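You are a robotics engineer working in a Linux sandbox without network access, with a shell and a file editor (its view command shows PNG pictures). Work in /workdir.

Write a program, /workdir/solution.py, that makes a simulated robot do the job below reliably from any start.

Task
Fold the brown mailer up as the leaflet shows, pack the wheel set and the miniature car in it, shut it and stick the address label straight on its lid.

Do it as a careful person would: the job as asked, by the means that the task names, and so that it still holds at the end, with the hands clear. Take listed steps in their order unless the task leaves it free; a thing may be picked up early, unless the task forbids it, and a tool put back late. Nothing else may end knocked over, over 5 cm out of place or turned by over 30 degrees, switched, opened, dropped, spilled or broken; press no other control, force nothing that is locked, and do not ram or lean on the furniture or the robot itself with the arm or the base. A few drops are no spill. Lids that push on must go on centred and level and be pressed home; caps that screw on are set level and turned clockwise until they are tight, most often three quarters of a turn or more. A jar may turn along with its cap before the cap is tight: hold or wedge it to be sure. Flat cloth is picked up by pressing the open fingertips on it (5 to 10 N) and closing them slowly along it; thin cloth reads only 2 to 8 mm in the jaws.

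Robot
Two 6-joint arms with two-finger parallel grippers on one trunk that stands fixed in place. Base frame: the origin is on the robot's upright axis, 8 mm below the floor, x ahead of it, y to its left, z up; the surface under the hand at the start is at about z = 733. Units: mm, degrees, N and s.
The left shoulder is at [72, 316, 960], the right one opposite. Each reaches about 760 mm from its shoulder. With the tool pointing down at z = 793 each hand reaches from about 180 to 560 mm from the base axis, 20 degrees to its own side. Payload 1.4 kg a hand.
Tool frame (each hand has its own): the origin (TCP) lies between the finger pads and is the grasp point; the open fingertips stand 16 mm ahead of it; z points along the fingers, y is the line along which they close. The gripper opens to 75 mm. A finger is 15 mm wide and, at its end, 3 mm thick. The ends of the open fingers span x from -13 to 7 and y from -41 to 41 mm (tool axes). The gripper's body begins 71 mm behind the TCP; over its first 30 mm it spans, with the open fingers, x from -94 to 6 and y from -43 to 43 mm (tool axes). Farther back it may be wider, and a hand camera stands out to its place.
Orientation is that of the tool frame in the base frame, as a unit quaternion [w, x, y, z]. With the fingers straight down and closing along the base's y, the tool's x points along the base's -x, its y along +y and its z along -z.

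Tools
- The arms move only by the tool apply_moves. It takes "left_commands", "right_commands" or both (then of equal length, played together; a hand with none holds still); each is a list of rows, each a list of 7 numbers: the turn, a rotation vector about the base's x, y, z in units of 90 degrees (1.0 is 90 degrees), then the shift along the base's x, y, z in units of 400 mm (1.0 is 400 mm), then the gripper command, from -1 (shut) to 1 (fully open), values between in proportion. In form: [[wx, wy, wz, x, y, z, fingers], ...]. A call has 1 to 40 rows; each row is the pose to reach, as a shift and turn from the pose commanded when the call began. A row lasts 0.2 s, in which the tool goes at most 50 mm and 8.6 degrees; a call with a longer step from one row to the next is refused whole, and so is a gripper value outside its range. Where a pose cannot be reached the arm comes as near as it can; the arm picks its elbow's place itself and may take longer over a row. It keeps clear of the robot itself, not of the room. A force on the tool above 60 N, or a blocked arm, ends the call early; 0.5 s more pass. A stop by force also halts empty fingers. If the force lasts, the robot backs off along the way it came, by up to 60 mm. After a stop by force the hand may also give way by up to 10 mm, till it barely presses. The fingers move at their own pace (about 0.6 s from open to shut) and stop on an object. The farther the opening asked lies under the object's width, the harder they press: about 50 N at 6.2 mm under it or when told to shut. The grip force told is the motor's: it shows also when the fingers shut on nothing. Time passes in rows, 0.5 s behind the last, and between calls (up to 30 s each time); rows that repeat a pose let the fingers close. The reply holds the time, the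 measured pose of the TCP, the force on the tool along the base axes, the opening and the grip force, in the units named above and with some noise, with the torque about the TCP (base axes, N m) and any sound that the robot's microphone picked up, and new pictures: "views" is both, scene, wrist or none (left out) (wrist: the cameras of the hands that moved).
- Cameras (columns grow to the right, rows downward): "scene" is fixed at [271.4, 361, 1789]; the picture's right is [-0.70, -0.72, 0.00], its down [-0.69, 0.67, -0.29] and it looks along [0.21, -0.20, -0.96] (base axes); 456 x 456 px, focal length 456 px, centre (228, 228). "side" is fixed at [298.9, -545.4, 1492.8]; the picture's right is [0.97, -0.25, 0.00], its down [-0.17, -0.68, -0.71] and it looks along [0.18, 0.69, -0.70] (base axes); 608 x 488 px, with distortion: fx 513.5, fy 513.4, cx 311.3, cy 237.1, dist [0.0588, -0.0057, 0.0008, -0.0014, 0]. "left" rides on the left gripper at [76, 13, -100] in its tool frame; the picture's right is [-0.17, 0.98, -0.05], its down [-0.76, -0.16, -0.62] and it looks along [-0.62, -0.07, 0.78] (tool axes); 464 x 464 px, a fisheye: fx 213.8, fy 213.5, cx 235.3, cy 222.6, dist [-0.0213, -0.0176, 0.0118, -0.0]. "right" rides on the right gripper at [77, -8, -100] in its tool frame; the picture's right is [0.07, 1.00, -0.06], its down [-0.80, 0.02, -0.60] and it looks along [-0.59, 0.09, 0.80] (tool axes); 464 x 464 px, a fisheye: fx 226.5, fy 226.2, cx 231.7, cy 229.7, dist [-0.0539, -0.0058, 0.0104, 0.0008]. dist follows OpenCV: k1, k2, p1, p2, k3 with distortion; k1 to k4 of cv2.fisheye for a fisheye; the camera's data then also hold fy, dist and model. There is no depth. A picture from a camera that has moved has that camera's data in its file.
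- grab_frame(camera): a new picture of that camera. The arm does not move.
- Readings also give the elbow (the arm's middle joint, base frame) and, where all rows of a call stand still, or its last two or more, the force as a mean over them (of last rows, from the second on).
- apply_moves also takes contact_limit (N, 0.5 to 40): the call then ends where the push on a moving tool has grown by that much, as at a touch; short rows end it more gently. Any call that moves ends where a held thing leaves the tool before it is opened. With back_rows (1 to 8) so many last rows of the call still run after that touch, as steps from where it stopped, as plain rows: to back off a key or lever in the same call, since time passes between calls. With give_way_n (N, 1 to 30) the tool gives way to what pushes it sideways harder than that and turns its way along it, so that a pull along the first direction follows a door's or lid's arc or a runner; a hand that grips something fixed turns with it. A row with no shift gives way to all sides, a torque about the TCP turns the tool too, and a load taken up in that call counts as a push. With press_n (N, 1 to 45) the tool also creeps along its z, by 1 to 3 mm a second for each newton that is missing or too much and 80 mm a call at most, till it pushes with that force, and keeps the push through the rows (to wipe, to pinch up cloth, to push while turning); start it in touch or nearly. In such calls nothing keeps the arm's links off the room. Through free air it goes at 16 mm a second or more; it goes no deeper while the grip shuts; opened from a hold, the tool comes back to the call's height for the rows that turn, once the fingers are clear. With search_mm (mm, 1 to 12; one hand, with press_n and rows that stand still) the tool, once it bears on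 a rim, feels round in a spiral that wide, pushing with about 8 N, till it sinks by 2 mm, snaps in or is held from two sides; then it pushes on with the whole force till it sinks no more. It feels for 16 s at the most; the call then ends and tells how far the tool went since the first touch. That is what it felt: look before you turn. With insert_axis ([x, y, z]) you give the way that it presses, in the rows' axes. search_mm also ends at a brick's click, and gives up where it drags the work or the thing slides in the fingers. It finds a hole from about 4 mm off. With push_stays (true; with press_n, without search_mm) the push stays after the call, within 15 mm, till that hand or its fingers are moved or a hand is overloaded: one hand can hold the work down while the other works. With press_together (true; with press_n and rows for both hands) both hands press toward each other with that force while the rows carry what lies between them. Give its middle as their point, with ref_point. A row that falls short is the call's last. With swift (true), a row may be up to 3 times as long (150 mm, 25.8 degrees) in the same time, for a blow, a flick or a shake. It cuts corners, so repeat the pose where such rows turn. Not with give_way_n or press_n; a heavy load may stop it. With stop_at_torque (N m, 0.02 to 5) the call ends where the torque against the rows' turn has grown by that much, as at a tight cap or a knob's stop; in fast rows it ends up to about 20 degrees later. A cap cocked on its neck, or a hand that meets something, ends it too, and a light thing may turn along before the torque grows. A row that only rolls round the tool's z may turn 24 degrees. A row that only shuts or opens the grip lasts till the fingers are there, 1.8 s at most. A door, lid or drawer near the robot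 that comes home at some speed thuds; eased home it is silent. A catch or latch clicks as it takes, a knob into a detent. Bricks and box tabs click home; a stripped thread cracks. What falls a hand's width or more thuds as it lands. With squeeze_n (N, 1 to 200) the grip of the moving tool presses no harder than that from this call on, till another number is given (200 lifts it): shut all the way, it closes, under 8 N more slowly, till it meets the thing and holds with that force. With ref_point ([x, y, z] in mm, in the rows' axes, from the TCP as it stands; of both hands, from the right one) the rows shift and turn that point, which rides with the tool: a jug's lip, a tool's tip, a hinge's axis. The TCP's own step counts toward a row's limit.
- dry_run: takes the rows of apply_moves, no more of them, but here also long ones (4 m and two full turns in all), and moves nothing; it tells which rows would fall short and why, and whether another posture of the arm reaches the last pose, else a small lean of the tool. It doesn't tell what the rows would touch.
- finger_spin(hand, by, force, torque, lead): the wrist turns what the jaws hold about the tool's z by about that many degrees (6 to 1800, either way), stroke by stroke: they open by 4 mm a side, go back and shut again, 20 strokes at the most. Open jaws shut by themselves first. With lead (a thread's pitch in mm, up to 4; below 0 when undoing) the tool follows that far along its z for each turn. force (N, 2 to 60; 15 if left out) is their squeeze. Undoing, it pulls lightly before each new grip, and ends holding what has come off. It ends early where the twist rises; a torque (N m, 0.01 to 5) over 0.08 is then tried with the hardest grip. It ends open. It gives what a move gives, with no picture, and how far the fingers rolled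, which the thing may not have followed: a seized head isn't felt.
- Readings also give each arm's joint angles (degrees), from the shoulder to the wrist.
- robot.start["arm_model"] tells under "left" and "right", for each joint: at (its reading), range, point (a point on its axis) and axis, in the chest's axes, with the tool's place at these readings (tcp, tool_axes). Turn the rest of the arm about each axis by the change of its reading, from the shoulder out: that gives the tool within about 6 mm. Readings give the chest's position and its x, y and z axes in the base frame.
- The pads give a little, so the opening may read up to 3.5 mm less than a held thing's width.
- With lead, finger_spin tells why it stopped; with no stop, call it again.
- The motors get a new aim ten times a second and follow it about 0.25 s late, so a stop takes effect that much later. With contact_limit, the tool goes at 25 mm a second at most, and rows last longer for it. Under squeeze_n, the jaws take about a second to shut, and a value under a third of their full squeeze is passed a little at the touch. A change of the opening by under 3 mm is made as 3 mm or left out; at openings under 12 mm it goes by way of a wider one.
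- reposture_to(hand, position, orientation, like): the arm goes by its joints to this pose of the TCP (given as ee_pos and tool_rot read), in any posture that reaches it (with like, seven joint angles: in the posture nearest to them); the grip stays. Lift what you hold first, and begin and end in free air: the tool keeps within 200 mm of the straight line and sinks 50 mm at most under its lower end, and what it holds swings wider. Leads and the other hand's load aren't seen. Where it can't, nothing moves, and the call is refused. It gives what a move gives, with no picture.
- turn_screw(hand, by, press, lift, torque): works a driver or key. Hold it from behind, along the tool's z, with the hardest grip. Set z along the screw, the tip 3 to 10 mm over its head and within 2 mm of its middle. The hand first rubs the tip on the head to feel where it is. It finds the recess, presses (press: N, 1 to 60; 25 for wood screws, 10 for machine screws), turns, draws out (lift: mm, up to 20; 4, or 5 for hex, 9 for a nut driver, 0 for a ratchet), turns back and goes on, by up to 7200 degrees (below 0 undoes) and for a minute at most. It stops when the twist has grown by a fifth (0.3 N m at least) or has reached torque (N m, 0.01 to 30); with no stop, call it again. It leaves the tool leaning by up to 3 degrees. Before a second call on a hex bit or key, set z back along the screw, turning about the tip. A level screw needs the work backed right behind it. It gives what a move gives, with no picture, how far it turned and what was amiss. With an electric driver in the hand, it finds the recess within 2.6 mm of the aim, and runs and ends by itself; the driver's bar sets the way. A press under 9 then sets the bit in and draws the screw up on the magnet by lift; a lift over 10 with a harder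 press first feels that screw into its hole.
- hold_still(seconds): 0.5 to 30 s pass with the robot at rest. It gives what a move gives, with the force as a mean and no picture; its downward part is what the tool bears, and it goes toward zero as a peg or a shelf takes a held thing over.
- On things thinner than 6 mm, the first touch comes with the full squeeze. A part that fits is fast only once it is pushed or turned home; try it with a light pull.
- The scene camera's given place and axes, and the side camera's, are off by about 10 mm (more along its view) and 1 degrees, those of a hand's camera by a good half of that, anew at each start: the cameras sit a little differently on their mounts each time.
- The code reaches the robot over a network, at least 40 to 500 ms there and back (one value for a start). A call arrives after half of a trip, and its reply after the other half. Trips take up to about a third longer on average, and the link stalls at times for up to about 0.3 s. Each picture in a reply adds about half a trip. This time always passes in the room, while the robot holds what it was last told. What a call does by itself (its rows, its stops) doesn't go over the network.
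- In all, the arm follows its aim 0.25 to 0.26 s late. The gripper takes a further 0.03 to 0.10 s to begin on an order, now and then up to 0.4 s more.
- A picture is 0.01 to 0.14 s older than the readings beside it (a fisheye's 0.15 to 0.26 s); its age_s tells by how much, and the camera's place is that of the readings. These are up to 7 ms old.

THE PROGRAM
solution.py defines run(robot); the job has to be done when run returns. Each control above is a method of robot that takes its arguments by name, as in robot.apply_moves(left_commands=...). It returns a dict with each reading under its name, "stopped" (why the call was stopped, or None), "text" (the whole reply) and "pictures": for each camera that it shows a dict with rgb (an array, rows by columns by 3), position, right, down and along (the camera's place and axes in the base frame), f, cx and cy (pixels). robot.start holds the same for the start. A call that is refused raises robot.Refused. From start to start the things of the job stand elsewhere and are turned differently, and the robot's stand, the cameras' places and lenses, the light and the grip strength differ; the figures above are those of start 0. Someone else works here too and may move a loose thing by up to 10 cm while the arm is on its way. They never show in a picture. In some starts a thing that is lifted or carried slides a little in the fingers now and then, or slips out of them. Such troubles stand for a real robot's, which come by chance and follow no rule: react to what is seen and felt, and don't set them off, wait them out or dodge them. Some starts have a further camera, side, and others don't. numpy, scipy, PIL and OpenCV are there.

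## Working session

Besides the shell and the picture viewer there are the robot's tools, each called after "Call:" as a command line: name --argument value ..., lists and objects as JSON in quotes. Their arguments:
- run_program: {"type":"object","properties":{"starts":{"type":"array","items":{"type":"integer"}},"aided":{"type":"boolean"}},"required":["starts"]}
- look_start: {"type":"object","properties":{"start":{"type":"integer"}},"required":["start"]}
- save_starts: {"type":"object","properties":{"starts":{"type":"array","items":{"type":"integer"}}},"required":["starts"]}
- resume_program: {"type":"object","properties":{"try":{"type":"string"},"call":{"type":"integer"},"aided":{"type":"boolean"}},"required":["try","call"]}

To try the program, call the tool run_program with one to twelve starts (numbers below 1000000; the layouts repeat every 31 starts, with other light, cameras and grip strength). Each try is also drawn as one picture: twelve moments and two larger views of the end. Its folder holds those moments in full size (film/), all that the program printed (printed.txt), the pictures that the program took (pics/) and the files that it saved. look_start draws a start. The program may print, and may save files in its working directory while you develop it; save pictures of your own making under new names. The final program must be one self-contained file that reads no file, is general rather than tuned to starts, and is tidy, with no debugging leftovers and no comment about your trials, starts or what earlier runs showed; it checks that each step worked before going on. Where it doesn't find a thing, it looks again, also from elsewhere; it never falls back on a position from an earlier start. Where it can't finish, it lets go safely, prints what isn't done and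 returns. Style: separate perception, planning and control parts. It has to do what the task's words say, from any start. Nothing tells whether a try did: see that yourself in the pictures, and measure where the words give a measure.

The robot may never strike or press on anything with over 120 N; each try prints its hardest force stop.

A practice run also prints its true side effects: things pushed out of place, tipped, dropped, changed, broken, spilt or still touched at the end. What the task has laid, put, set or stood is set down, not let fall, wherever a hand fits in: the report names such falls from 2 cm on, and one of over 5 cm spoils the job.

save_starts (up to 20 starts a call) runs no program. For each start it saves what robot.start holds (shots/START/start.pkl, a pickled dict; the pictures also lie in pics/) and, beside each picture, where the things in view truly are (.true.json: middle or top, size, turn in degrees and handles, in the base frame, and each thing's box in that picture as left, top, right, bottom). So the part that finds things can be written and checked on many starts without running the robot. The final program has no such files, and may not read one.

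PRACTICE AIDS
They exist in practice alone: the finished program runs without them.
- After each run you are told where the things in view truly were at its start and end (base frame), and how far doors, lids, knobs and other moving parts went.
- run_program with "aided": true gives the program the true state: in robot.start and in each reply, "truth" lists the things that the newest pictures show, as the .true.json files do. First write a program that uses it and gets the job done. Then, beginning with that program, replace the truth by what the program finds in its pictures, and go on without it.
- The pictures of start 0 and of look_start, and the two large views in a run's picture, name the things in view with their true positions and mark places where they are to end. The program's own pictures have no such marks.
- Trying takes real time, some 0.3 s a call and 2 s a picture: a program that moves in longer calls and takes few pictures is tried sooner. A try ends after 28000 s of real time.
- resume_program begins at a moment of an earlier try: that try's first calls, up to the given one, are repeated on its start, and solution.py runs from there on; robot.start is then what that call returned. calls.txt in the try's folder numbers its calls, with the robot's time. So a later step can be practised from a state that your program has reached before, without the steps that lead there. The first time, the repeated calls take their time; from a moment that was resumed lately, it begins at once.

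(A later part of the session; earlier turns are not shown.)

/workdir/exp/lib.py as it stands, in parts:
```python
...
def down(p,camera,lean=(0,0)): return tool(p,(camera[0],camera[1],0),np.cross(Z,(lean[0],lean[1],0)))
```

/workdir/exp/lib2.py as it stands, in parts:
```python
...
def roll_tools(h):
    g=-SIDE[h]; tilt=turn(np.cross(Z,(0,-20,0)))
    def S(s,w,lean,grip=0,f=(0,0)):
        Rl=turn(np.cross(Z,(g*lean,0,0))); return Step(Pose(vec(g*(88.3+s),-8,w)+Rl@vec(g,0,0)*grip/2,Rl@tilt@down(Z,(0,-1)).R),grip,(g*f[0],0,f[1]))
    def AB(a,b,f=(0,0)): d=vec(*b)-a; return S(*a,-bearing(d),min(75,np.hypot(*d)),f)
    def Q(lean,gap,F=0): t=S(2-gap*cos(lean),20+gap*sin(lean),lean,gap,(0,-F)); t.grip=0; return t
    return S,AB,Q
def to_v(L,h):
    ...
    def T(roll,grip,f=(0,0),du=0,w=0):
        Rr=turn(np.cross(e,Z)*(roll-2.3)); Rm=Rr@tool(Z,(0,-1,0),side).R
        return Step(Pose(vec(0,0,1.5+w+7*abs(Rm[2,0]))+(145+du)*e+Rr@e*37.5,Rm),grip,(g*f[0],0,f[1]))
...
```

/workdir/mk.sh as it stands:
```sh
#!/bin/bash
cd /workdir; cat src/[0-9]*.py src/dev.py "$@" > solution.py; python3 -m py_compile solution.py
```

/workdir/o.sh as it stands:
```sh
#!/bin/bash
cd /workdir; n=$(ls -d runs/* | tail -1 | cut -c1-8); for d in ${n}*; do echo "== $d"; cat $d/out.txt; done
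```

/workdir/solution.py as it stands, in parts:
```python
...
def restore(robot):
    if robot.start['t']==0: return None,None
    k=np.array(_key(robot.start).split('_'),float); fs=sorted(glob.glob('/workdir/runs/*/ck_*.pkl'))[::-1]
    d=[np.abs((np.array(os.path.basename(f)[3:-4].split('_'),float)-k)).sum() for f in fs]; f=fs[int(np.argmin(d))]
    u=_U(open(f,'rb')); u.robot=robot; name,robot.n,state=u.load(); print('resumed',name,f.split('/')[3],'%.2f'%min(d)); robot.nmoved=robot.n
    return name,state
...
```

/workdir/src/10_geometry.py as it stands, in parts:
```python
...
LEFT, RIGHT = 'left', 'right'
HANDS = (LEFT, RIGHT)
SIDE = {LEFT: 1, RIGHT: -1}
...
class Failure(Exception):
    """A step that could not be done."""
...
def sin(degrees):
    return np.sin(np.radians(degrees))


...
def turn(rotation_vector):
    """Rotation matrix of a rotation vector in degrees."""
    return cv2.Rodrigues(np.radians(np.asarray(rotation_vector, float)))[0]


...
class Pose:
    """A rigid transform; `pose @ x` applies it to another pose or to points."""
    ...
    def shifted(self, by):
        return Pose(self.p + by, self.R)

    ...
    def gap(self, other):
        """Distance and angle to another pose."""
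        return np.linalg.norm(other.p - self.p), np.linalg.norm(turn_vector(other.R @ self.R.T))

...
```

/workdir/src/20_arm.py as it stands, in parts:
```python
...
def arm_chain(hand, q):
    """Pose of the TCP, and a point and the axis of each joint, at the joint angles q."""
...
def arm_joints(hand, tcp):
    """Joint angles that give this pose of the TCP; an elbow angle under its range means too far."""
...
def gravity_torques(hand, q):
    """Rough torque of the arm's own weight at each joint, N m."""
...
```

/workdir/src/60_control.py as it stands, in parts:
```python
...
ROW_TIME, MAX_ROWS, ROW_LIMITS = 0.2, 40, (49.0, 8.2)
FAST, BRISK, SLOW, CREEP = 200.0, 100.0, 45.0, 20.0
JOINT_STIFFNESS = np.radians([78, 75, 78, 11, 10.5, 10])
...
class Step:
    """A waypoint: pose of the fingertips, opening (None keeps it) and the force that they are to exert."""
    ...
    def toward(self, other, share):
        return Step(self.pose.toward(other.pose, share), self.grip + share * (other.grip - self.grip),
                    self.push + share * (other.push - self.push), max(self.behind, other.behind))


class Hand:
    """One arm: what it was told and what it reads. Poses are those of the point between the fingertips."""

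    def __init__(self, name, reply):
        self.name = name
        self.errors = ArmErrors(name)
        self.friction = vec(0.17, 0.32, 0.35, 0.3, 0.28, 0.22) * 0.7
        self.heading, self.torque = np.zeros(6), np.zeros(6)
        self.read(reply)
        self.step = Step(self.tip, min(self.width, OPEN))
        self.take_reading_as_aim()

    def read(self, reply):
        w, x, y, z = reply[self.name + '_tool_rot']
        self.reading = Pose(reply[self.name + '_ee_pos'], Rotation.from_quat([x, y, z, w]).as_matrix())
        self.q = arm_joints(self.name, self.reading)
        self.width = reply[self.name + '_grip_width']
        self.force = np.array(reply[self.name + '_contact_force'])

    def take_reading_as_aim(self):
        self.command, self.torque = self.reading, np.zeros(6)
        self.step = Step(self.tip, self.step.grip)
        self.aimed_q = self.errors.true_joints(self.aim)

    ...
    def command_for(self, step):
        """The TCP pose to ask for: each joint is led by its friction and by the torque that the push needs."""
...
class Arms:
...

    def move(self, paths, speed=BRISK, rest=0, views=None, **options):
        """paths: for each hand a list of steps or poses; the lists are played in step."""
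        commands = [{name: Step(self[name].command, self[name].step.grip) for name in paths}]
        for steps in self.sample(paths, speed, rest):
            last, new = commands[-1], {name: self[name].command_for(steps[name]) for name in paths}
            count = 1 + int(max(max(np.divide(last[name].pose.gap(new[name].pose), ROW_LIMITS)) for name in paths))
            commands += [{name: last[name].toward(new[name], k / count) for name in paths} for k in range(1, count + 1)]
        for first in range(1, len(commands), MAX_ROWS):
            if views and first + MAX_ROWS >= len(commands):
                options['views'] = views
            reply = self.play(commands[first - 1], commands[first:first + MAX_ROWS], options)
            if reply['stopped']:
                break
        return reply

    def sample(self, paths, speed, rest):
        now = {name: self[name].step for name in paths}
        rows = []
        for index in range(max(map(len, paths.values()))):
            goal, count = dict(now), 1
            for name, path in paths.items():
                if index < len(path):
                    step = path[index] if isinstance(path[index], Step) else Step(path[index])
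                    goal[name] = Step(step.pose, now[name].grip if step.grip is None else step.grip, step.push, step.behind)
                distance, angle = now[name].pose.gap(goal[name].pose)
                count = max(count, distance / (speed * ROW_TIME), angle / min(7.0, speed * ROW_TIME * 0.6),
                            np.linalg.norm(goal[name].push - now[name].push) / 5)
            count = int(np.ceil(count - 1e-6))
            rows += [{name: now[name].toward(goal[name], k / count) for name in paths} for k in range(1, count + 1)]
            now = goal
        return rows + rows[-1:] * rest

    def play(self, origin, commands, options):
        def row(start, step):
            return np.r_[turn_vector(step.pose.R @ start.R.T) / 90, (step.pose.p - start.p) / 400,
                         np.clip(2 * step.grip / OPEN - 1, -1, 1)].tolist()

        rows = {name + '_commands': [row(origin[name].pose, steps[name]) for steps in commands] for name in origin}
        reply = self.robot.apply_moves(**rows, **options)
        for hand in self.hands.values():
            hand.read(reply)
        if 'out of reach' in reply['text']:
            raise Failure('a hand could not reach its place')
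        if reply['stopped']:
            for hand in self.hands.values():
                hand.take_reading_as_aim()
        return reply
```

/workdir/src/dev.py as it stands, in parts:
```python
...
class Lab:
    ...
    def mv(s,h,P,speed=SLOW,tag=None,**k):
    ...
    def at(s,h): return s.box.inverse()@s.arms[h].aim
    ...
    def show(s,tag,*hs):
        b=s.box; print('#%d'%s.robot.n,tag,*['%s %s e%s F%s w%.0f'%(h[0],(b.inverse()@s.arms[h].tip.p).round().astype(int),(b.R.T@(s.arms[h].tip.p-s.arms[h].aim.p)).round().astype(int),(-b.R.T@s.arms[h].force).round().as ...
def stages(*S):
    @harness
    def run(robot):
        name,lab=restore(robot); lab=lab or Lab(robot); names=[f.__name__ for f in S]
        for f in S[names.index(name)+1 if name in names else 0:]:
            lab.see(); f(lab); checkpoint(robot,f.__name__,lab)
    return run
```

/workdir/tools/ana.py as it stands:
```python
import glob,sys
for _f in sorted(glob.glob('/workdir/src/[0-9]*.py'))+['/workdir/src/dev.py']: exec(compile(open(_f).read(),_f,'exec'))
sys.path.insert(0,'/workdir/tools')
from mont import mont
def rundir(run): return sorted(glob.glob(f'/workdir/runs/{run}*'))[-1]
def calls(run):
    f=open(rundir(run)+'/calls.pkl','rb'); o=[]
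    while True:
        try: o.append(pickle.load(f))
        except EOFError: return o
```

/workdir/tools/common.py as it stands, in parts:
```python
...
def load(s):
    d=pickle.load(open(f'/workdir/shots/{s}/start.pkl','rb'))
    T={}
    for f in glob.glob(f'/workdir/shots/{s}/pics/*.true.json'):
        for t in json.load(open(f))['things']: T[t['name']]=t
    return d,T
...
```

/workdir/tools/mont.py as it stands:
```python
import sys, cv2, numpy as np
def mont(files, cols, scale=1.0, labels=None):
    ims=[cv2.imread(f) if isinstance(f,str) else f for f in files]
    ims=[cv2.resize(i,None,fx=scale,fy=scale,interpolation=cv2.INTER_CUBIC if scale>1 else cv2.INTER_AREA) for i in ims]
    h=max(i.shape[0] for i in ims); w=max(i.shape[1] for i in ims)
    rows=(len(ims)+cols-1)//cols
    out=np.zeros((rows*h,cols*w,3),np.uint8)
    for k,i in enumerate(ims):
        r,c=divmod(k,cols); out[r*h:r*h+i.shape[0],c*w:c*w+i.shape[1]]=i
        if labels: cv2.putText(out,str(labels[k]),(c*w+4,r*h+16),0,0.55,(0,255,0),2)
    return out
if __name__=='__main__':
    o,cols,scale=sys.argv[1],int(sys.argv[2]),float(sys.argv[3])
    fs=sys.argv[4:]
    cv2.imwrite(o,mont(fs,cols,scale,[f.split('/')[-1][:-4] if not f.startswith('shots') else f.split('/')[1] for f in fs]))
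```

Call:
resume_program --try "046_start8" --call 122 --aided true

```text
start 8: the program ran to its end; ended at 398 s after 37 calls; force stops 0; side effects: swap box right inner is still touched; swap box left side is still touched; swap box left inner is still touched; picture: runs/050_start8/film.png
truly, at the start (base frame, mm): brown mailer middle [442.0, -12.0, 719.0], turned -100.0 degrees; wheel set middle [705.0, 207.0, 727.0], turned -59.0 degrees; brown mailer inside top [446.0, -13.0, 721.0], turned -100.0 degrees; miniature car middle [430.0, 376.0, 728.0], turned 141.0 degrees; address label middle [439.0, -373.0, 793.0], turned -86.0 degrees; brown mailer left front ear middle [378.0, 109.0, 719.0], turned to -0.0 degrees (shut 90.0, open 0.0); brown mailer right front ear middle [341.0, -105.0, 719.0], turned to -0.0 degrees (shut 90.0, open 0.0); brown mailer left inner wall middle [474.0, 174.0, 719.0], turned to 0.0 degrees (shut 90.0, open 0.0); brown mailer left wall top middle [469.0, 140.0, 719.0], turned to 0.0 degrees (shut 90.0, open 0.0); brown mailer left outer wall middle [463.0, 106.0, 719.0], turned to -0.0 degrees (shut 90.0, open 0.0); brown mailer right wall top middle [416.0, -165.0, 719.0], turned to 0.0 degrees (shut 90.0, open 0.0); brown mailer right outer wall middle [422.0, -131.0, 719.0], turned to -0.0 degrees (shut 90.0, open 0.0); brown mailer right inner wall middle [410.0, -199.0, 719.0], turned to 0.0 degrees (shut 90.0, open 0.0); brown mailer front wall middle [359.0, 2.0, 719.0], turned to 0.0 degrees (shut 90.0, open 0.0); brown mailer right back ear middle [506.0, -134.0, 719.0], turned to 0.0 degrees (shut 90.0, open 0.0); brown mailer left back ear middle [543.0, 80.0, 719.0], turned to 0.0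 degrees (shut 90.0, open 0.0)
truly, at the end (base frame, mm): brown mailer middle [418.0, 65.0, 719.0], turned -91.0 degrees; wheel set middle [705.0, 207.0, 727.0], turned -59.0 degrees; brown mailer inside top [422.0, 65.0, 721.0], turned -91.0 degrees; miniature car middle [430.0, 376.0, 728.0], turned 141.0 degrees; address label middle [439.0, -373.0, 793.0], turned -86.0 degrees; brown mailer left front ear middle [389.0, 151.0, 750.0], turned to 89.5 degrees (shut 90.0, open 0.0); brown mailer right inner wall middle [416.0, -7.0, 760.0], turned to 115.6 degrees (shut 90.0, open 0.0); brown mailer right outer wall middle [416.0, -24.0, 751.0], turned to 88.7 degrees (shut 90.0, open 0.0); brown mailer left inner wall middle [420.0, 147.0, 752.0], turned to 91.1 degrees (shut 90.0, open 0.0); brown mailer left outer wall middle [420.0, 153.0, 751.0], turned to 90.0 degrees (shut 90.0, open 0.0); brown mailer right front ear middle [385.0, -19.0, 750.0], turned to 90.0 degrees (shut 90.0, open 0.0); brown mailer right wall top middle [416.0, -23.0, 785.0], turned to 39.0 degrees (shut 90.0, open 0.0); brown mailer left wall top middle [420.0, 150.0, 783.0], turned to 89.3 degrees (shut 90.0, open 0.0); brown mailer left back ear middle [451.0, 149.0, 750.0], turned to 89.5 degrees (shut 90.0, open 0.0); brown mailer front wall middle [364.0, 66.0, 751.0], turned to 88.5 degrees (shut 90.0, open 0.0); brown mailer right lid wing middle [475.0, -37.0, 834.0], turned to -1.0 degrees (shut 90.0, open 0.0)
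truly, parts that move: brown mailer left front ear turns from 90 (shut) to 0 (open) degrees: -0 at the start, -0 to 89.8 on the way, 89.5 at the end; brown mailer right front ear turns from 90 (shut) to 0 (open) degrees: -0 at the start, -32.6 to 168.3 on the way, 90 at the end; brown mailer left inner wall turns from 90 (shut) to 0 (open) degrees: 0 at the start, 0 to 91.2 on the way, 91.1 at the end; brown mailer left wall top turns from 90 (shut) to 0 (open) degrees: 0 at the start, 0 to 89.8 on the way, 89.3 at the end; brown mailer left outer wall turns from 90 (shut) to 0 (open) degrees: -0 at the start, -0 to 90.3 on the way, 90 at the end; brown mailer right wall top turns from 90 (shut) to 0 (open) degrees: 0 at the start, -0.8 to 56 on the way, 39 at the end; brown mailer right outer wall turns from 90 (shut) to 0 (open) degrees: -0 at the start, -0.1 to 90.6 on the way, 88.7 at the end; brown mailer right inner wall turns from 90 (shut) to 0 (open) degrees: 0 at the start, -0.4 to 141.2 on the way, 115.6 at the end
```

```bash
cd /workdir && ./o.sh | sed 's/lfe=90 lO=90//'
```

```text
== runs/050_start8
resumed palm2 046_start8 0.30
#127 held l [-84 -14  21] e[  1  -9 -14] F[  0   1 -14] w9 box [418, 64, 720] -91 t0 B=88 F=88  lT=89 lI=91
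== checkpoint shift call 127 t=313
#129 down r [190  -1   6] e[ 1 -1  1] F[-1  3 -5] w75 box [418, 64, 720] -91 t0 F=88  lT=89 lI=91 rbe=-21 rfe=-33
#130 edge r [182  -2   6] e[ 0 -2  1] F[-3  1 -2] w75 box [418, 64, 720] -91 t0 F=88  lT=89 lI=91 rbe=-21 rfe=-33
#131 press r [183  -4  -1] e[ 0 -4 -4] F[ -6  -1 -29] w75 box [418, 64, 719] -91 t0 F=88  lT=89 lI=91 rbe=-21 rfe=-33
#132 rolled r [171  -4  24] e[-3 -4 -3] F[ -6   3 -32] w69 box [418, 64, 719] -91 t0 B=83 F=88  lT=89 lI=91 rbe=-21 rfe=-33 rT=3 rI=46
#135 off r [191  -1  55] e[-1 -1 -2] F[ 0 -1  0] w75 box [418, 64, 720] -91 t0 B=86 F=88  lT=89 lI=91 rbe=-21 rfe=-33 rI=15
== checkpoint lift_r call 135 t=329
#138 ear 90 r [94 17 16] e[1 0 0] F[-1  0  2] w0 box [418, 64, 720] -91 t0 F=88  lT=89 lI=91 rbe=87 rfe=-33 rI=15 rW=-1
#139 ear 165 r [52 46 20] e[2 6 4] F[-1  3  0] w0 box [418, 64, 720] -91 t0 B=87 F=88 lid=-1  lT=89 lI=91 rbe=172 rW=-1
#140 back r [95 15 14] e[ 1 -2 -2] F[ 1 -1  0] w0 box [418, 64, 720] -91 t0 F=88  lT=89 lI=91 rbe=101 rfe=-33 rI=15 rW=-1
#141 off r [94 18 75] e[ 0  1 -1] F[0 1 2] w0 box [418, 64, 720] -91 t0 F=88 lid=-1  lT=89 lI=91 rbe=101 rfe=-33 rW=-1
LEAN right None 4
LEAN right None 4
#144 ear 90 r [ 95 -22  15] e[ 2 -5 -1] F[-2  4 -1] w0 box [418, 64, 720] -91 t0 F=88  lT=89 lI=91 rbe=101 rfe=87 rI=15
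#145 ear 165 r [ 55 -39  16] e[5 0 0] F[-1 -4  0] w0 box [418, 64, 719] -91 t0 B=87 F=88  lT=89 lI=91 rbe=101 rfe=168
#146 back r [ 94 -18  15] e[ 0 -1 -1] F[ 1 -3  2] w0 box [418, 64, 720] -91 t0 F=88  lT=89 lI=91 rbe=101 rfe=98 rI=15
#147 off r [ 93 -17  74] e[ 0  0 -2] F[-1  2  0] w0 box [418, 64, 720] -91 t0 F=88  lT=89 lI=91 rbe=101 rfe=98 rW=-1
== checkpoint ears_r call 147 t=370
#150 under r [219 -11   1] e[ 7 -3 -3] F[-5  3 -5] w0 box [418, 64, 719] -91 t0 B=87 F=88 lid=-2  lT=89 lI=91 rI=14
#151 up1 r [199  -5  22] e[ 5  3 -2] F[-1  0 -1] w0 box [418, 64, 720] -91 t0 B=88 F=88  lT=89 lI=91 rfe=98 rT=5 rI=30
#152 up r [101  -7 103] e[0 1 0] F[ 0 -1  2] w0 box [418, 64, 720] -91 t0 F=88  lT=89 lI=91 rbe=101 rfe=98 rO=70 rT=8 rI=34 rW=-1
#153 V r [75 -6 34] e[3 2 0] F[-1  0 -2] w46 box [418, 64, 719] -91 t0 F=88  lT=89 lI=91 rbe=101 rfe=98 rO=91 rT=13 rI=118 rW=-1
== checkpoint v_r call 153 t=386
#154 STOPPED stopped in row 1 (right hand): the held thing left the tool; the commanded pose is now the measured one
#154 ['stopped in row 1 (right hand): the held thing left the tool; the commanded pose is now the measured one']
#154 V2 r [76 -5 33] e[0 0 0] F[-1  0  0] w37 box [418, 64, 720] -91 t0 F=88  lT=89 lI=91 rbe=97 rfe=97 rO=90 rT=9 rI=130 rW=-1
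#155 lean 30 r [78 -6 30] e[2 2 1] F[0 0 0] w27 box [418, 65, 720] -91 t0 F=88  lT=89 lI=91 rbe=90 rfe=90 rO=90 rT=9 rI=141 rW=-1
#156 lean 15 r [79 -6 30] e[-1  2  7] F[-2  3 -8] w21 box [418, 65, 720] -91 t0 F=88  lT=89 lI=91 rbe=90 rfe=90 rO=90 rT=20 rI=137 rW=-1
#157 lean 0 r [81 -6 30] e[-5  2 10] F[-1  2 -2] w18 box [418, 65, 720] -91 t0 F=88  lT=89 lI=91 rbe=90 rfe=90 rO=90 rT=31 rI=132 rW=-1
#158 shut r [85 -5 29] e[-1  3  9] F[ 0  1 -7] w8 box [418, 65, 720] -91 t0 F=88  lT=89 lI=91 rbe=90 rfe=90 rO=90 rT=56 rI=123 rW=-1
#159 open r [83 -4 29] e[-2  4  9] F[-1  1 -2] w40 box [418, 65, 719] -91 t0 F=88  lT=89 lI=91 rbe=90 rfe=90 rO=89 rT=39 rI=116 rW=-1
== checkpoint finish_r call 159 t=398
```

```bash
cd /workdir && cat > /tmp/a.py <<'E'
exec(open('/workdir/tools/ana.py').read())
def pose(r,h):
    w,x,y,z=r[h+'_tool_rot']; return Pose(r[h+'_ee_pos'],Rotation.from_quat([x,y,z,w]).as_matrix())
for run in ('004_start8','012'):
  C=calls(run); cmd={h:pose(C[0][2],h) for h in HANDS}; E=[];D=[];T=[]
  for n,kw,r in C[1:]:
    if n!='apply_moves': continue
    if r['stopped']: break
    for h in HANDS:
        if h+'_commands' in kw:
            row=np.array(kw[h+'_commands'][-1]); cmd[h]=Pose(cmd[h].p+row[3:6]*400,turn(row[:3]*90)@cmd[h].R)
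        p=pose(r,h); q=arm_joints(h,p); _,pts,ax=arm_chain(h,q)
        tq=-(np.cross(ax,p.p-pts)@np.array(r[h+'_contact_force'])/1000+ax@np.array(r[h+'_torque']))
        est=arm_chain(h,q+tq/JOINT_STIFFNESS)[0]; E.append(np.r_[est.p-cmd[h].p,p.p-cmd[h].p]); D.append(arm_joints(h,cmd[h])-q); T.append(tq/JOINT_STIFFNESS)
  E=np.array(E);D=np.array(D);T=np.array(T); print(run,len(E),'mean',E.mean(0),'std',E.std(0)); np.set_printoptions(precision=2); print((T-D).mean(0),(T-D).std(0),D.std(0))
print(C[3][2]['text'])
E
python3 /tmp/a.py | cut -c1-400
```

```text
Traceback (most recent call last):
  File "/tmp/a.py", line 5, in <module>
    C=calls(run); cmd={h:pose(C[0][2],h) for h in HANDS}; E=[];D=[];T=[]
  File "<string>", line 7, in calls
FileNotFoundError: [Errno 2] No such file or directory: '/workdir/runs/004_start8/calls.pkl'
```

```bash
cd /workdir && for d in runs/*; do [ -f $d/calls.pkl ] && ! grep -q resumed $d/out.txt && echo -n "$d $(wc -l < $d/calls.txt); "; done; echo; ls runs/004_start8 | head; sed -i "s/('004_start8','012')/('007','009','012')/" /tmp/a.py; python3 /tmp/a.py | cut -c1-400
```

```text
runs/005_start18 58; runs/006_start18 37; runs/007_start18 30; runs/008_start8 30; runs/009_start18 15; runs/009_start8 15; runs/010_start39 23; runs/010_start49 24; runs/010_start70 23; runs/010_start8 23; runs/010_start80 24; runs/011_start18 22; runs/012_start8 39; 
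calls.txt
film
film.png
fits.pkl
log.pkl
out.txt
pics
printed.txt
solution.py
007 48 mean [ 5.  -0.1  0.3 16.7 24.  37.6] std [ 8.4  5.9  3.5 22.4 20.9 40.7]
[-0.02 -0.11 -0.11 -1.14  0.1   0.27] [0.26 0.43 0.24 1.73 0.85 0.37] [0.49 3.88 1.95 0.79 4.62 0.76]
009 30 mean [ 1.93 -0.62  1.52 17.74  9.36 18.75] std [12.81  7.66  6.17 31.18 15.64 26.76]
[ 0.22 -0.42  0.32 -1.02  0.03  0.16] [0.87 1.96 2.52 2.36 0.69 0.76] [1.11 3.31 3.25 2.   1.88 0.86]
012 74 mean [ 1.04  0.73 -0.06 13.17 20.63 26.71] std [15.38 10.36  5.05 22.01 34.58 41.34]
[-0.65 -0.03  0.21 -0.47 -0.9  -0.51] [5.49 0.94 1.59 3.31 6.81 4.31] [5.51 3.5  2.32 3.5  9.09 4.69]
t: 6.9
left_ee_pos: [574.7, 71.7, 737.1]
left_tool_rot: [0.155, 0.221, 0.962, -0.029]
left_contact_force: [-2.1, 2.6, 1.1]
left_torque: [0.06, -0.03, 0.01]
left_grip_width: 0.0
left_grasp_force: 41.5
left_joint angles: [24.1, 79.6, 0.0, 30.7, 51.7, 90.2, -1.8]
left_elbow: [315.2, 185.9, 1007.9]
right_ee_pos: [350.7, -140.7, 734.8]
right_tool_rot: [-0.015, -0.229, 0.973, 0.005]
right_contact_force: [-1.8, -1.1, 2.0]
right_torque: [0.01, -0.02, 0.0]
right_grip_width: 0.0
right_grasp_force: 41.4
right_joint angles: [28.0, 43.7, 0.0, 104.6, 33.2, 88.9, 1.5]
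right_elbow: [239.0, -205.1, 1150.9]
left joints allow a turn about the tool's z of: [120.0, -120.0]
right joints allow a turn about the tool's z of: [120.0, -120.0]
chest position: [-0.0, 0.1, 960.2]
chest axes: [[1.0, 0.0, 0.0001], [0.0, 1.0, 0.0], [-0.0001, 0.0, 1.0]]
```

```bash
cd /workdir && cat > /tmp/a.py <<'E'
exec(open('/workdir/tools/ana.py').read())
def pose(r,h):
    w,x,y,z=r[h+'_tool_rot']; return Pose(r[h+'_ee_pos'],Rotation.from_quat([x,y,z,w]).as_matrix())
np.set_printoptions(precision=2)
for run in ('007','006','010_start39','010_start8'):
  C=calls(run); cmd={h:pose(C[0][2],h) for h in HANDS}; R={h:[] for h in HANDS}
  for n,kw,r in C[1:]:
    if n!='apply_moves': continue
    if r['stopped'] or 'other arm' in r['text'] or 'reach' in r['text']: break
    for h in HANDS:
        if h+'_commands' in kw:
            row=np.array(kw[h+'_commands'][-1]); cmd[h]=Pose(cmd[h].p+row[3:6]*400,turn(row[:3]*90)@cmd[h].R)
        p=pose(r,h); q=arm_joints(h,p); _,pts,ax=arm_chain(h,q)
        tq=-(np.cross(ax,p.p-pts)@np.array(r[h+'_contact_force'])/1000+ax@np.array(r[h+'_torque']))
        est=arm_chain(h,q+tq/JOINT_STIFFNESS)[0]; R[h].append(np.r_[est.p-cmd[h].p,arm_joints(h,cmd[h])-q,tq/JOINT_STIFFNESS,gravity_torques(h,q)])
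  for h in HANDS:
    A=np.array(R[h]); print(run,h,len(A),'med',np.median(A[:,:3],0),'std',A[:,:3].std(0),'joint res',np.median(A[:,9:15]-A[:,3:9],0),(A[:,9:15]-A[:,3:9]).std(0))
  if run=='007': print(np.array(R[LEFT])[:14,:15])
E
python3 /tmp/a.py | cut -c1-400
```

```text
007 left 24 med [ 0.72 -0.5  -0.05] std [7.98 6.56 3.1 ] joint res [ 0.03  0.01 -0.01 -0.22 -0.37  0.08] [0.3  0.5  0.27 1.75 0.85 0.25]
007 right 24 med [ 7.39  2.01 -0.93] std [6.75 3.76 3.81] joint res [-0.03 -0.05 -0.2  -1.66  0.44  0.47] [0.2  0.33 0.19 1.44 0.54 0.29]
[[ -1.35   2.27  -0.6    0.11   0.01  -0.02   0.04   0.11  -0.01  -0.12   0.08   0.11   0.37   0.25  -0.15]
 [ -0.49  -0.52   0.36   0.07   0.02  -0.03   0.04   0.11   0.07   0.01  -0.04  -0.     0.09  -0.24   0.06]
 [ 11.8    0.27  -0.18   0.     0.32   0.22  -0.33  -0.1   -0.01  -0.12   0.29  -0.16  -2.39   0.79  -0.33]
 [  9.87  -4.29   4.02   1.04   0.14  -0.94  -1.52  -2.74   1.26   0.77  -0.55  -0.96  -3.43  -3.6    1.21]
 [  9.85   0.53  -1.1    0.82  -0.61  -0.65  -1.49  -3.02   1.32   0.43  -0.44  -0.86  -3.38  -2.49   1.12]
 [-15.19   1.36  -2.1    0.73  -0.47  -0.35  -1.46  -2.2    0.82   0.86   0.04   0.16   0.79  -3.41   1.01]
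 [  1.94  -2.32   2.01  -0.13   0.4   -0.02   0.11  -0.28  -0.11   0.08  -0.02  -0.02  -0.15  -0.46   0.01]
 [ -0.57   0.94  -0.55   0.96   0.11  -0.32  -1.15  -1.83   0.97   0.58   0.17  -0.13  -1.28  -2.37   0.88]
 [ -4.64  -0.47  -1.02  -0.26  -0.43   0.27  -0.19  -0.52  -0.32   0.11  -0.03   0.12   0.75  -0.45  -0.21]
 [  9.96  -4.26   3.49   0.33   0.48  -0.39  -0.54  -0.91   0.28   0.17  -0.17  -0.52  -2.37  -1.03   0.56]
 [ -9.4    1.23  -1.43  -0.18  -0.41   0.18   0.02  -0.45  -0.35   0.1    0.02   0.33   1.65  -0.45  -0.18]
 [ -2.2   -2.57   3.49   0.77   0.65  -0.67  -0.62  -0.38   0.61   0.53  -0.03  -0.16  -0.75  -2.06   0.53]
 [-11.88   0.46  -1.18  -0.2   -0.38   0.04  -0.03  -0.29  -0.38   0.11   0.01   0.34   1.85  -0.68  -0.02]
 [  8.84  -3.9    3.31   0.92   0.46  -0.5   -1.24  -1.34   0.93   0.49  -0.07  -0.57  -2.91  -1.97   0.98]]
006 left 36 med [-0.04 -0.04 -0.67] std [10.42  3.57  1.83] joint res [-0.04  0.16  0.1  -0.26 -0.21  0.03] [0.28 0.34 0.44 1.87 0.63 0.31]
006 right 36 med [ 9.33  2.37 -2.78] std [5.82 3.28 3.  ] joint res [ 0.   -0.01  0.04 -2.17  0.87  0.94] [0.16 0.2  0.22 1.19 0.83 0.47]
010_start39 left 23 med [1.39 0.55 0.12] std [3.34 1.83 0.97] joint res [-0.07 -0.01 -0.05 -0.31  0.07 -0.01] [0.09 0.12 0.14 0.7  0.38 0.13]
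010_start39 right 23 med [4.03 1.85 3.19] std [13.35 10.89  3.7 ] joint res [-0.04 -0.3  -0.05 -0.57 -0.02  0.01] [0.33 0.69 0.53 2.98 0.76 0.3 ]
010_start8 left 24 med [-2.18 -0.3   0.16] std [11.99  9.3   4.53] joint res [-0.05 -0.    0.11 -0.05 -0.37 -0.  ] [0.34 0.69 0.56 2.38 0.76 0.38]
010_start8 right 24 med [ 6.15 -2.29  2.47] std [4.09 2.1  0.83] joint res [ 0.02 -0.27 -0.54 -1.03  0.08  0.13] [0.1  0.1  0.19 0.79 0.46 0.22]
```

```bash
cd /workdir && python3 - <<'E'
s=open('src/60_control.py').read()
a=s.index("    def move(self, paths"); b=s.index("    def sample(self")
s=s[:a]+'''    def move(self, paths, speed=BRISK, rest=0, views=None, carrying=False, **options):
        """paths: for each hand a list of steps or poses; the lists are played in step.

        Card that slips through the fingers stops a call too; unless something is being carried the path goes on.
        """
        before = {name: Step(self[name].command, self[name].step.grip) for name in HANDS}
        goals = [{name: self[name].command_for(steps[name]) for name in paths} for steps in self.sample(paths, speed, rest)]
        origin, self.sounds = before, ''
        while True:
            goals = self.within_limits(origin, goals)
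            pictures = {'views': views} if views and len(goals) <= MAX_ROWS else {}
            reply = self.play(origin, goals[:MAX_ROWS], **options, **pictures)
            stopped = reply['stopped']
            if stopped and ('left the tool' not in stopped or carrying):
                for hand in self.hands.values():
                    hand.take_reading_as_aim()
                return reply
            if stopped:
                origin = {name: Step(self[name].reading, {**before, **goals[0]}[name].grip) for name in HANDS}
                row = int(re.search(r'row (\\d+)', stopped).group(1))
                goals = [{**before, **goal} for goal in goals[min(row, len(goals)) - 1:]]
            elif len(goals) > MAX_ROWS:
                origin, goals = goals[MAX_ROWS - 1], goals[MAX_ROWS:]
            else:
                return reply

    @staticmethod
    def within_limits(origin, goals):
        rows = [origin]
        for goal in goals:
            last = rows[-1]
            count = 1 + int(max(max(np.divide(last[name].pose.gap(goal[name].pose), ROW_LIMITS)) for name in goal))
            rows += [{name: last[name].toward(goal[name], k / count) for name in goal} for k in range(1, count + 1)]
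        return rows[1:]

'''+s[b:]
s=s.replace("def play(self, origin, commands, options):","def play(self, origin, commands, **options):")
a=s.index("        for hand in self.hands.values():\n            hand.read(reply)")
s=s[:a]+'''        self.take(reply)
        if 'out of reach' in reply['text']:
            raise Failure('a hand could not reach its place')
        return reply

    def take(self, reply):
        self.sounds += ''.join(re.findall('heard.*', reply['text']))
        for hand in self.hands.values():
            hand.read(reply)
            hand.in_doubt |= bool(reply['stopped'])

    def settle(self, name):
        """After a stop the commanded pose is known only roughly; in free air it can be set anew."""
        hand = self[name]
        if hand.in_doubt:
            x, y, z, w = Rotation.from_matrix(hand.command.R).as_quat()
            hand.in_doubt = False
            self.take(self.robot.reposture_to(hand=name, position=hand.command.p.tolist(), orientation=[w, x, y, z]))
'''
s=s.replace('''Poses are those of the point between the fingertips."""
''','''Poses are those of the point between the fingertips."""

    in_doubt = False
''')
open('src/60_control.py','w').write(s)
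s=open('src/10_geometry.py').read()
if 'import re' not in s: open('src/10_geometry.py','w').write('import re\n\n'+s)
E
cat >> exp/lib2.py <<'E'
def lock(L,h):
    S,AB,Q=roll_tools(h); g=-SIDE[h]
    L.mv(h,[AB((-28,38),(3,18),(2,-2))],SLOW)
    L.arms[h].step.grip=0
    L.mv(h,[Q(l,9.7+48*max(0,sin(l))) for l in (37,30,22,15,7,0)],SLOW,'flat',rest=4,squeeze_n=15)
    P=lambda w,grip,F=0,v=28,lean=47: Step(down((g*(90.5-max(grip,10)/2),v,w),(0,-1),(0,-lean)),grip,(0,0,-F),74)
    L.mv(h,[P(24,20,v=-8,lean=20),P(26,20)],SLOW,'leant',squeeze_n=200); L.mv(h,[P(26,0)],SLOW,'shut',rest=4)
    L.mv(h,[P(22,0)],SLOW,'sq',rest=2,squeeze_n=6)
    for F in (12,20,26,32,38,44,50):
        r=L.mv(h,[P(17,0,F)],SLOW,'F%d'%F,rest=3)
        if r['stopped']: break
    L.mv(h,[P(18,0),P(20,30)],SLOW,'open',rest=2,squeeze_n=200)
E
cat > exp/e30.py <<'E'
def ears_r(L): pass
def v_r(L): L.mv(RIGHT,[down((200,-20,100),(0,-1),(30,-20))],FAST); to_v(L,RIGHT)
def lock_r(L): lock(L,RIGHT)
def clear(L):
    a=L.at(LEFT); L.mv(LEFT,[a,Step(a,30)],SLOW,rest=2,squeeze_n=200)
    for h in HANDS:
        g=-SIDE[h]; L.mv(h,[down((g*80,-10,40),(0,-1),(0,-25)),down((g*85,-25,90),(0,-1),(0,-25)),down((g*170,-40,130),(0,-1),(0,-15))],BRISK,'free',rest=2)
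        L.arms[h].in_doubt=True; L.arms.settle(h); L.show('settled',h); a=L.at(h)
        L.mv(h,[a.shifted((10,10,20)),a],BRISK,'+',rest=2); L.mv(h,[a.shifted((-10,-10,-20)),a],BRISK,'-',rest=2,views='wrist')
    L.robot.grab_frame(camera='side')
run=stages(ears_r,v_r,lock_r,clear)
E
./mk.sh exp/lib.py exp/lib2.py exp/e30.py
```

```text
(no output)
```

Call:
resume_program --try "050_start8" --call 147 --aided true

```text
start 8: the program ran to its end; ended at 371 s after 0 calls; force stops 0; side effects: swap box left side is still touched; swap box left inner is still touched; picture: runs/051_start8/film.png
truly, at the start (base frame, mm): brown mailer middle [442.0, -12.0, 719.0], turned -100.0 degrees; wheel set middle [705.0, 207.0, 727.0], turned -59.0 degrees; brown mailer inside top [446.0, -13.0, 721.0], turned -100.0 degrees; miniature car middle [430.0, 376.0, 728.0], turned 141.0 degrees; address label middle [439.0, -373.0, 793.0], turned -86.0 degrees; brown mailer left front ear middle [378.0, 109.0, 719.0], turned to -0.0 degrees (shut 90.0, open 0.0); brown mailer right front ear middle [341.0, -105.0, 719.0], turned to -0.0 degrees (shut 90.0, open 0.0); brown mailer left inner wall middle [474.0, 174.0, 719.0], turned to 0.0 degrees (shut 90.0, open 0.0); brown mailer left wall top middle [469.0, 140.0, 719.0], turned to 0.0 degrees (shut 90.0, open 0.0); brown mailer left outer wall middle [463.0, 106.0, 719.0], turned to -0.0 degrees (shut 90.0, open 0.0); brown mailer right wall top middle [416.0, -165.0, 719.0], turned to 0.0 degrees (shut 90.0, open 0.0); brown mailer right outer wall middle [422.0, -131.0, 719.0], turned to -0.0 degrees (shut 90.0, open 0.0); brown mailer right inner wall middle [410.0, -199.0, 719.0], turned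 to 0.0 degrees (shut 90.0, open 0.0); brown mailer front wall middle [359.0, 2.0, 719.0], turned to 0.0 degrees (shut 90.0, open 0.0); brown mailer right back ear middle [506.0, -134.0, 719.0], turned to 0.0 degrees (shut 90.0, open 0.0); brown mailer left back ear middle [543.0, 80.0, 719.0], turned to 0.0 degrees (shut 90.0, open 0.0)
truly, at the end (base frame, mm): brown mailer middle [418.0, 64.0, 720.0], turned -91.0 degrees; wheel set middle [705.0, 207.0, 727.0], turned -59.0 degrees; brown mailer inside top [422.0, 64.0, 721.0], turned -91.0 degrees; miniature car middle [430.0, 376.0, 728.0], turned 141.0 degrees; address label middle [439.0, -373.0, 793.0], turned -86.0 degrees; brown mailer left front ear middle [389.0, 150.0, 750.0], turned to 89.5 degrees (shut 90.0, open 0.0); brown mailer left inner wall middle [420.0, 146.0, 752.0], turned to 91.2 degrees (shut 90.0, open 0.0); brown mailer left outer wall middle [420.0, 153.0, 751.0], turned to 90.0 degrees (shut 90.0, open 0.0); brown mailer left wall top middle [420.0, 149.0, 783.0], turned to 89.3 degrees (shut 90.0, open 0.0); brown mailer left back ear middle [451.0, 149.0, 751.0], turned to 89.5 degrees (shut 90.0, open 0.0); brown mailer right front ear middle [385.0, -16.0, 750.0], turned to 98.4 degrees (shut 90.0, open 0.0); brown mailer right back ear middle [448.0, -17.0, 751.0], turned to 100.7 degrees (shut 90.0, open 0.0); brown mailer right lid wing middle [476.0, -37.0, 834.0], turned to -1.0 degrees (shut 90.0, open 0.0); brown mailer front wall middle [363.0, 66.0, 751.0], turned to 88.2 degrees (shut 90.0, open 0.0); brown mailer right outer wall middle [415.0, -56.0, 720.0], turned to -0.0 degrees (shut 90.0, open 0.0); brown mailer right wall top middle [414.0, -91.0, 720.0], turned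 to 0.4 degrees (shut 90.0, open 0.0)
truly, parts that move: brown mailer left front ear turns from 90 (shut) to 0 (open) degrees: -0 at the start, -0 to 89.8 on the way, 89.5 at the end; brown mailer right front ear turns from 90 (shut) to 0 (open) degrees: -0 at the start, -32.6 to 168.3 on the way, 98.4 at the end; brown mailer left inner wall turns from 90 (shut) to 0 (open) degrees: 0 at the start, 0 to 91.2 on the way, 91.2 at the end; brown mailer left wall top turns from 90 (shut) to 0 (open) degrees: 0 at the start, 0 to 89.8 on the way, 89.3 at the end; brown mailer left outer wall turns from 90 (shut) to 0 (open) degrees: -0 at the start, -0 to 90.3 on the way, 90 at the end; brown mailer right wall top turns from 90 (shut) to 0 (open) degrees: 0 at the start, 0 to 2.8 on the way, 0.4 at the end; brown mailer right outer wall turns from 90 (shut) to 0 (open) degrees: -0 at the start, -0.1 to 0.1 on the way, -0 at the end; brown mailer right inner wall turns from 90 (shut) to 0 (open) degrees: 0 at the start, -0.4 to 46 on the way, 14.6 at the end
```

```bash
cd /workdir && ./o.sh | sed 's/lfe=90 lO=90//; s/lT=89 lI=91//'
```

```text
== runs/051_start8
resumed ears_r 050_start8 0.10
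Traceback (most recent call last):
  File "solution.py", line 381, in run
    try: body(Tap(robot))
         ~~~~^^^^^^^^^^^^
  File "solution.py", line 441, in run
    lab.see(); f(lab); checkpoint(robot,f.__name__,lab)
               ~^^^^^
  File "solution.py", line 532, in v_r
    def v_r(L): L.mv(RIGHT,[down((200,-20,100),(0,-1),(30,-20))],FAST); to_v(L,RIGHT)
                ~~~~^^^^^^^^^^^^^^^^^^^^^^^^^^^^^^^^^^^^^^^^^^^^^^^^^^
  File "solution.py", line 428, in mv
    r=s.arms.move(out,speed,**k)
  File "solution.py", line 285, in move
    reply = self.play(origin, goals[:MAX_ROWS], **options, **pictures)
  File "solution.py", line 331, in play
    rows = {name + '_commands': [row(origin[name].pose, steps[name]) for steps in commands] for name in origin}
                                                        ~~~~~^^^^^^
KeyError: 'left'
```

```bash
cd /workdir && sed -i "s/for steps in commands\] for name in origin}/for steps in commands] for name in commands[0]}/" src/60_control.py && cat > tools/mock.py <<'E'
# usage: mock.py RUN CALL : plays solution.py against a perfect robot from that moment (finds exceptions)
import sys,os,glob,pickle,re,numpy as np,importlib.util
from scipy.spatial.transform import Rotation as Ro
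d=sorted(glob.glob('/workdir/runs/%s*'%sys.argv[1]))[-1]; n=int(sys.argv[2]); f=open(d+'/calls.pkl','rb'); C=[]
while True:
    try: C.append(pickle.load(f))
    except EOFError: break
total=int(re.findall(r'(?m)^\s*(\d+)',open(d+'/calls.txt').read())[-1]); r0=C[n-(total-len(C)+1)][2]
class R:
    class Refused(Exception): pass
    start=r0; s=dict(r0,text='',stopped=None)
    def apply_moves(self,**k):
        s=self.s=dict(self.s)
        for h in ('left','right'):
            if h+'_commands' in k:
                a=np.array(k[h+'_commands']); assert len(a)<=40; a=a[-1]
                s[h+'_ee_pos']=list(s[h+'_ee_pos']+a[3:6]*400); s[h+'_grip_width']=(a[6]+1)*37.5
                s[h+'_tool_rot']=list(np.roll((Ro.from_rotvec(a[:3]*np.pi/2)*Ro.from_quat(np.roll(s[h+'_tool_rot'],-1))).as_quat(),1)); m=len(k[h+'_commands'])
        s['t']+=m*.2+1; return s
    def __getattr__(self,name): return lambda **k: self.s
os.makedirs('/tmp/mock',exist_ok=True); os.chdir('/tmp/mock')
ck=glob.glob(d+'/ck_*.pkl'); name=re.search(rb'\x8c.(\w+)\x94\x8c\x03Lab',open(ck[0],'rb').read()).group(1).decode() if ck else 'solution'
spec=importlib.util.spec_from_file_location(name,'/workdir/solution.py'); m=importlib.util.module_from_spec(spec); keep=sys.modules.get(name); sys.modules[name]=m; spec.loader.exec_module(m); m.run(R())
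t=open('out.txt').read(); print(t[t.index('Traceback'):][-900:] if 'Traceback' in t else 'mock ok',*[l for l in t.split('\n') if l.startswith('LEAN')],sep='; ')
E
./mk.sh exp/lib.py exp/lib2.py exp/e30.py; python3 tools/mock.py 050 147
```

```text
Traceback (most recent call last):
  File "/workdir/tools/mock.py", line 22, in <module>
    ck=glob.glob(d+'/ck_*.pkl'); name=re.search(rb'\x8c.(\w+)\x94\x8c\x03Lab',open(ck[0],'rb').read()).group(1).decode() if ck else 'solution'
                                      ^^^^^^^^^^^^^^^^^^^^^^^^^^^^^^^^^^^^^^^^^^^^^^^^^^^^^^^^^^^^^^^^^^^^^^
AttributeError: 'NoneType' object has no attribute 'group'
```

```bash
cd /workdir && python3 -m pickletools $(ls runs/050_start8/ck_*.pkl | head -1) | head -14 | cut -c1-100; sed -i "s/^ck=glob.*/name='solution'/" tools/mock.py;  python3 tools/mock.py 050 147
```

```text
    0: \x80 PROTO      4
    2: \x95 FRAME      4366
   11: \x8c SHORT_BINUNICODE 'shift'
   18: \x94 MEMOIZE    (as 0)
   19: K    BININT1    127
   21: \x8c SHORT_BINUNICODE 'cls:Lab'
   30: \x94 MEMOIZE    (as 1)
   31: Q    BINPERSID
   32: )    EMPTY_TUPLE
   33: \x81 NEWOBJ
   34: \x94 MEMOIZE    (as 2)
   35: }    EMPTY_DICT
   36: \x94 MEMOIZE    (as 3)
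   37: (    MARK
mock okTraceback (most recent call last):
  File "<frozen runpy>", line 203, in _run_module_as_main
  File "<frozen runpy>", line 88, in _run_code
    dis(f, output, memo, args.indentlevel, annotate)
    ~~~^^^^^^^^^^^^^^^^^^^^^^^^^^^^^^^^^^^^^^^^^^^^^
    print(line, file=out)
    ~~~~~^^^^^^^^^^^^^^^^
BrokenPipeError: [Errno 32] Broken pipe
```

Call:
resume_program --try "050_start8" --call 147 --aided true

```text
start 8: the program ran to its end; ended at 427 s after 28 calls; force stops 1, the hardest at 82 N; side effects: swap box right side is still touched; swap box right inner is still touched; swap box front is still touched; picture: runs/052_start8/film.png
truly, at the start (base frame, mm): brown mailer middle [442.0, -12.0, 719.0], turned -100.0 degrees; wheel set middle [705.0, 207.0, 727.0], turned -59.0 degrees; brown mailer inside top [446.0, -13.0, 721.0], turned -100.0 degrees; miniature car middle [430.0, 376.0, 728.0], turned 141.0 degrees; address label middle [439.0, -373.0, 793.0], turned -86.0 degrees; brown mailer left front ear middle [378.0, 109.0, 719.0], turned to -0.0 degrees (shut 90.0, open 0.0); brown mailer right front ear middle [341.0, -105.0, 719.0], turned to -0.0 degrees (shut 90.0, open 0.0); brown mailer left inner wall middle [474.0, 174.0, 719.0], turned to 0.0 degrees (shut 90.0, open 0.0); brown mailer left wall top middle [469.0, 140.0, 719.0], turned to 0.0 degrees (shut 90.0, open 0.0); brown mailer left outer wall middle [463.0, 106.0, 719.0], turned to -0.0 degrees (shut 90.0, open 0.0); brown mailer right wall top middle [416.0, -165.0, 719.0], turned to 0.0 degrees (shut 90.0, open 0.0); brown mailer right outer wall middle [422.0, -131.0, 719.0], turned to -0.0 degrees (shut 90.0, open 0.0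); brown mailer right inner wall middle [410.0, -199.0, 719.0], turned to 0.0 degrees (shut 90.0, open 0.0); brown mailer front wall middle [359.0, 2.0, 719.0], turned to 0.0 degrees (shut 90.0, open 0.0); brown mailer right back ear middle [506.0, -134.0, 719.0], turned to 0.0 degrees (shut 90.0, open 0.0); brown mailer left back ear middle [543.0, 80.0, 719.0], turned to 0.0 degrees (shut 90.0, open 0.0)
truly, at the end (base frame, mm): brown mailer middle [348.0, -43.0, 810.0], turned -78.0 degrees; wheel set middle [705.0, 207.0, 727.0], turned -59.0 degrees; brown mailer inside top [352.0, -42.0, 809.0], turned -78.0 degrees; miniature car middle [430.0, 376.0, 728.0], turned 141.0 degrees; address label middle [439.0, -373.0, 793.0], turned -86.0 degrees; brown mailer right outer wall middle [383.0, -111.0, 865.0], turned to 88.9 degrees (shut 90.0, open 0.0); brown mailer right inner wall middle [385.0, -92.0, 865.0], turned to 115.8 degrees (shut 90.0, open 0.0); brown mailer right front ear middle [358.0, -106.0, 881.0], turned to 89.4 degrees (shut 90.0, open 0.0); brown mailer right wall top middle [402.0, -95.0, 889.0], turned to 41.7 degrees (shut 90.0, open 0.0); brown mailer front wall middle [322.0, -26.0, 865.0], turned to 88.6 degrees (shut 90.0, open 0.0); brown mailer back wall middle [409.0, -33.0, 800.0], turned to 88.1 degrees (shut 90.0, open 0.0); brown mailer right lid wing middle [480.0, -90.0, 894.0], turned to -1.0 degrees (shut 90.0, open 0.0); brown mailer lid middle [459.0, 1.0, 858.0], turned to -1.1 degrees (shut 90.0, open 0.0); brown mailer left lid wing middle [439.0, 92.0, 822.0], turned to 0.3 degrees (shut 90.0, open 0.0); brown mailer left inner wall middle [350.0, 45.0, 804.0], turned to 91.3 degrees (shut 90.0, open 0.0); brown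 mailer left outer wall middle [348.0, 51.0, 801.0], turned to 89.5 degrees (shut 90.0, open 0.0)
truly, parts that move: brown mailer left front ear turns from 90 (shut) to 0 (open) degrees: -0 at the start, -0 to 89.5 on the way, 89.5 at the end; brown mailer right front ear turns from 90 (shut) to 0 (open) degrees: -0 at the start, -0 to 98.5 on the way, 89.4 at the end; brown mailer left inner wall turns from 90 (shut) to 0 (open) degrees: 0 at the start, 0 to 91.3 on the way, 91.3 at the end; brown mailer left wall top turns from 90 (shut) to 0 (open) degrees: 0 at the start, 0 to 89.4 on the way, 88.1 at the end; brown mailer left outer wall turns from 90 (shut) to 0 (open) degrees: -0 at the start, -0 to 90 on the way, 89.5 at the end; brown mailer right wall top turns from 90 (shut) to 0 (open) degrees: 0 at the start, -0.8 to 59.9 on the way, 41.7 at the end; brown mailer right outer wall turns from 90 (shut) to 0 (open) degrees: -0 at the start, -0 to 90.6 on the way, 88.9 at the end; brown mailer right inner wall turns from 90 (shut) to 0 (open) degrees: 0 at the start, 0 to 133.8 on the way, 115.8 at the end
```

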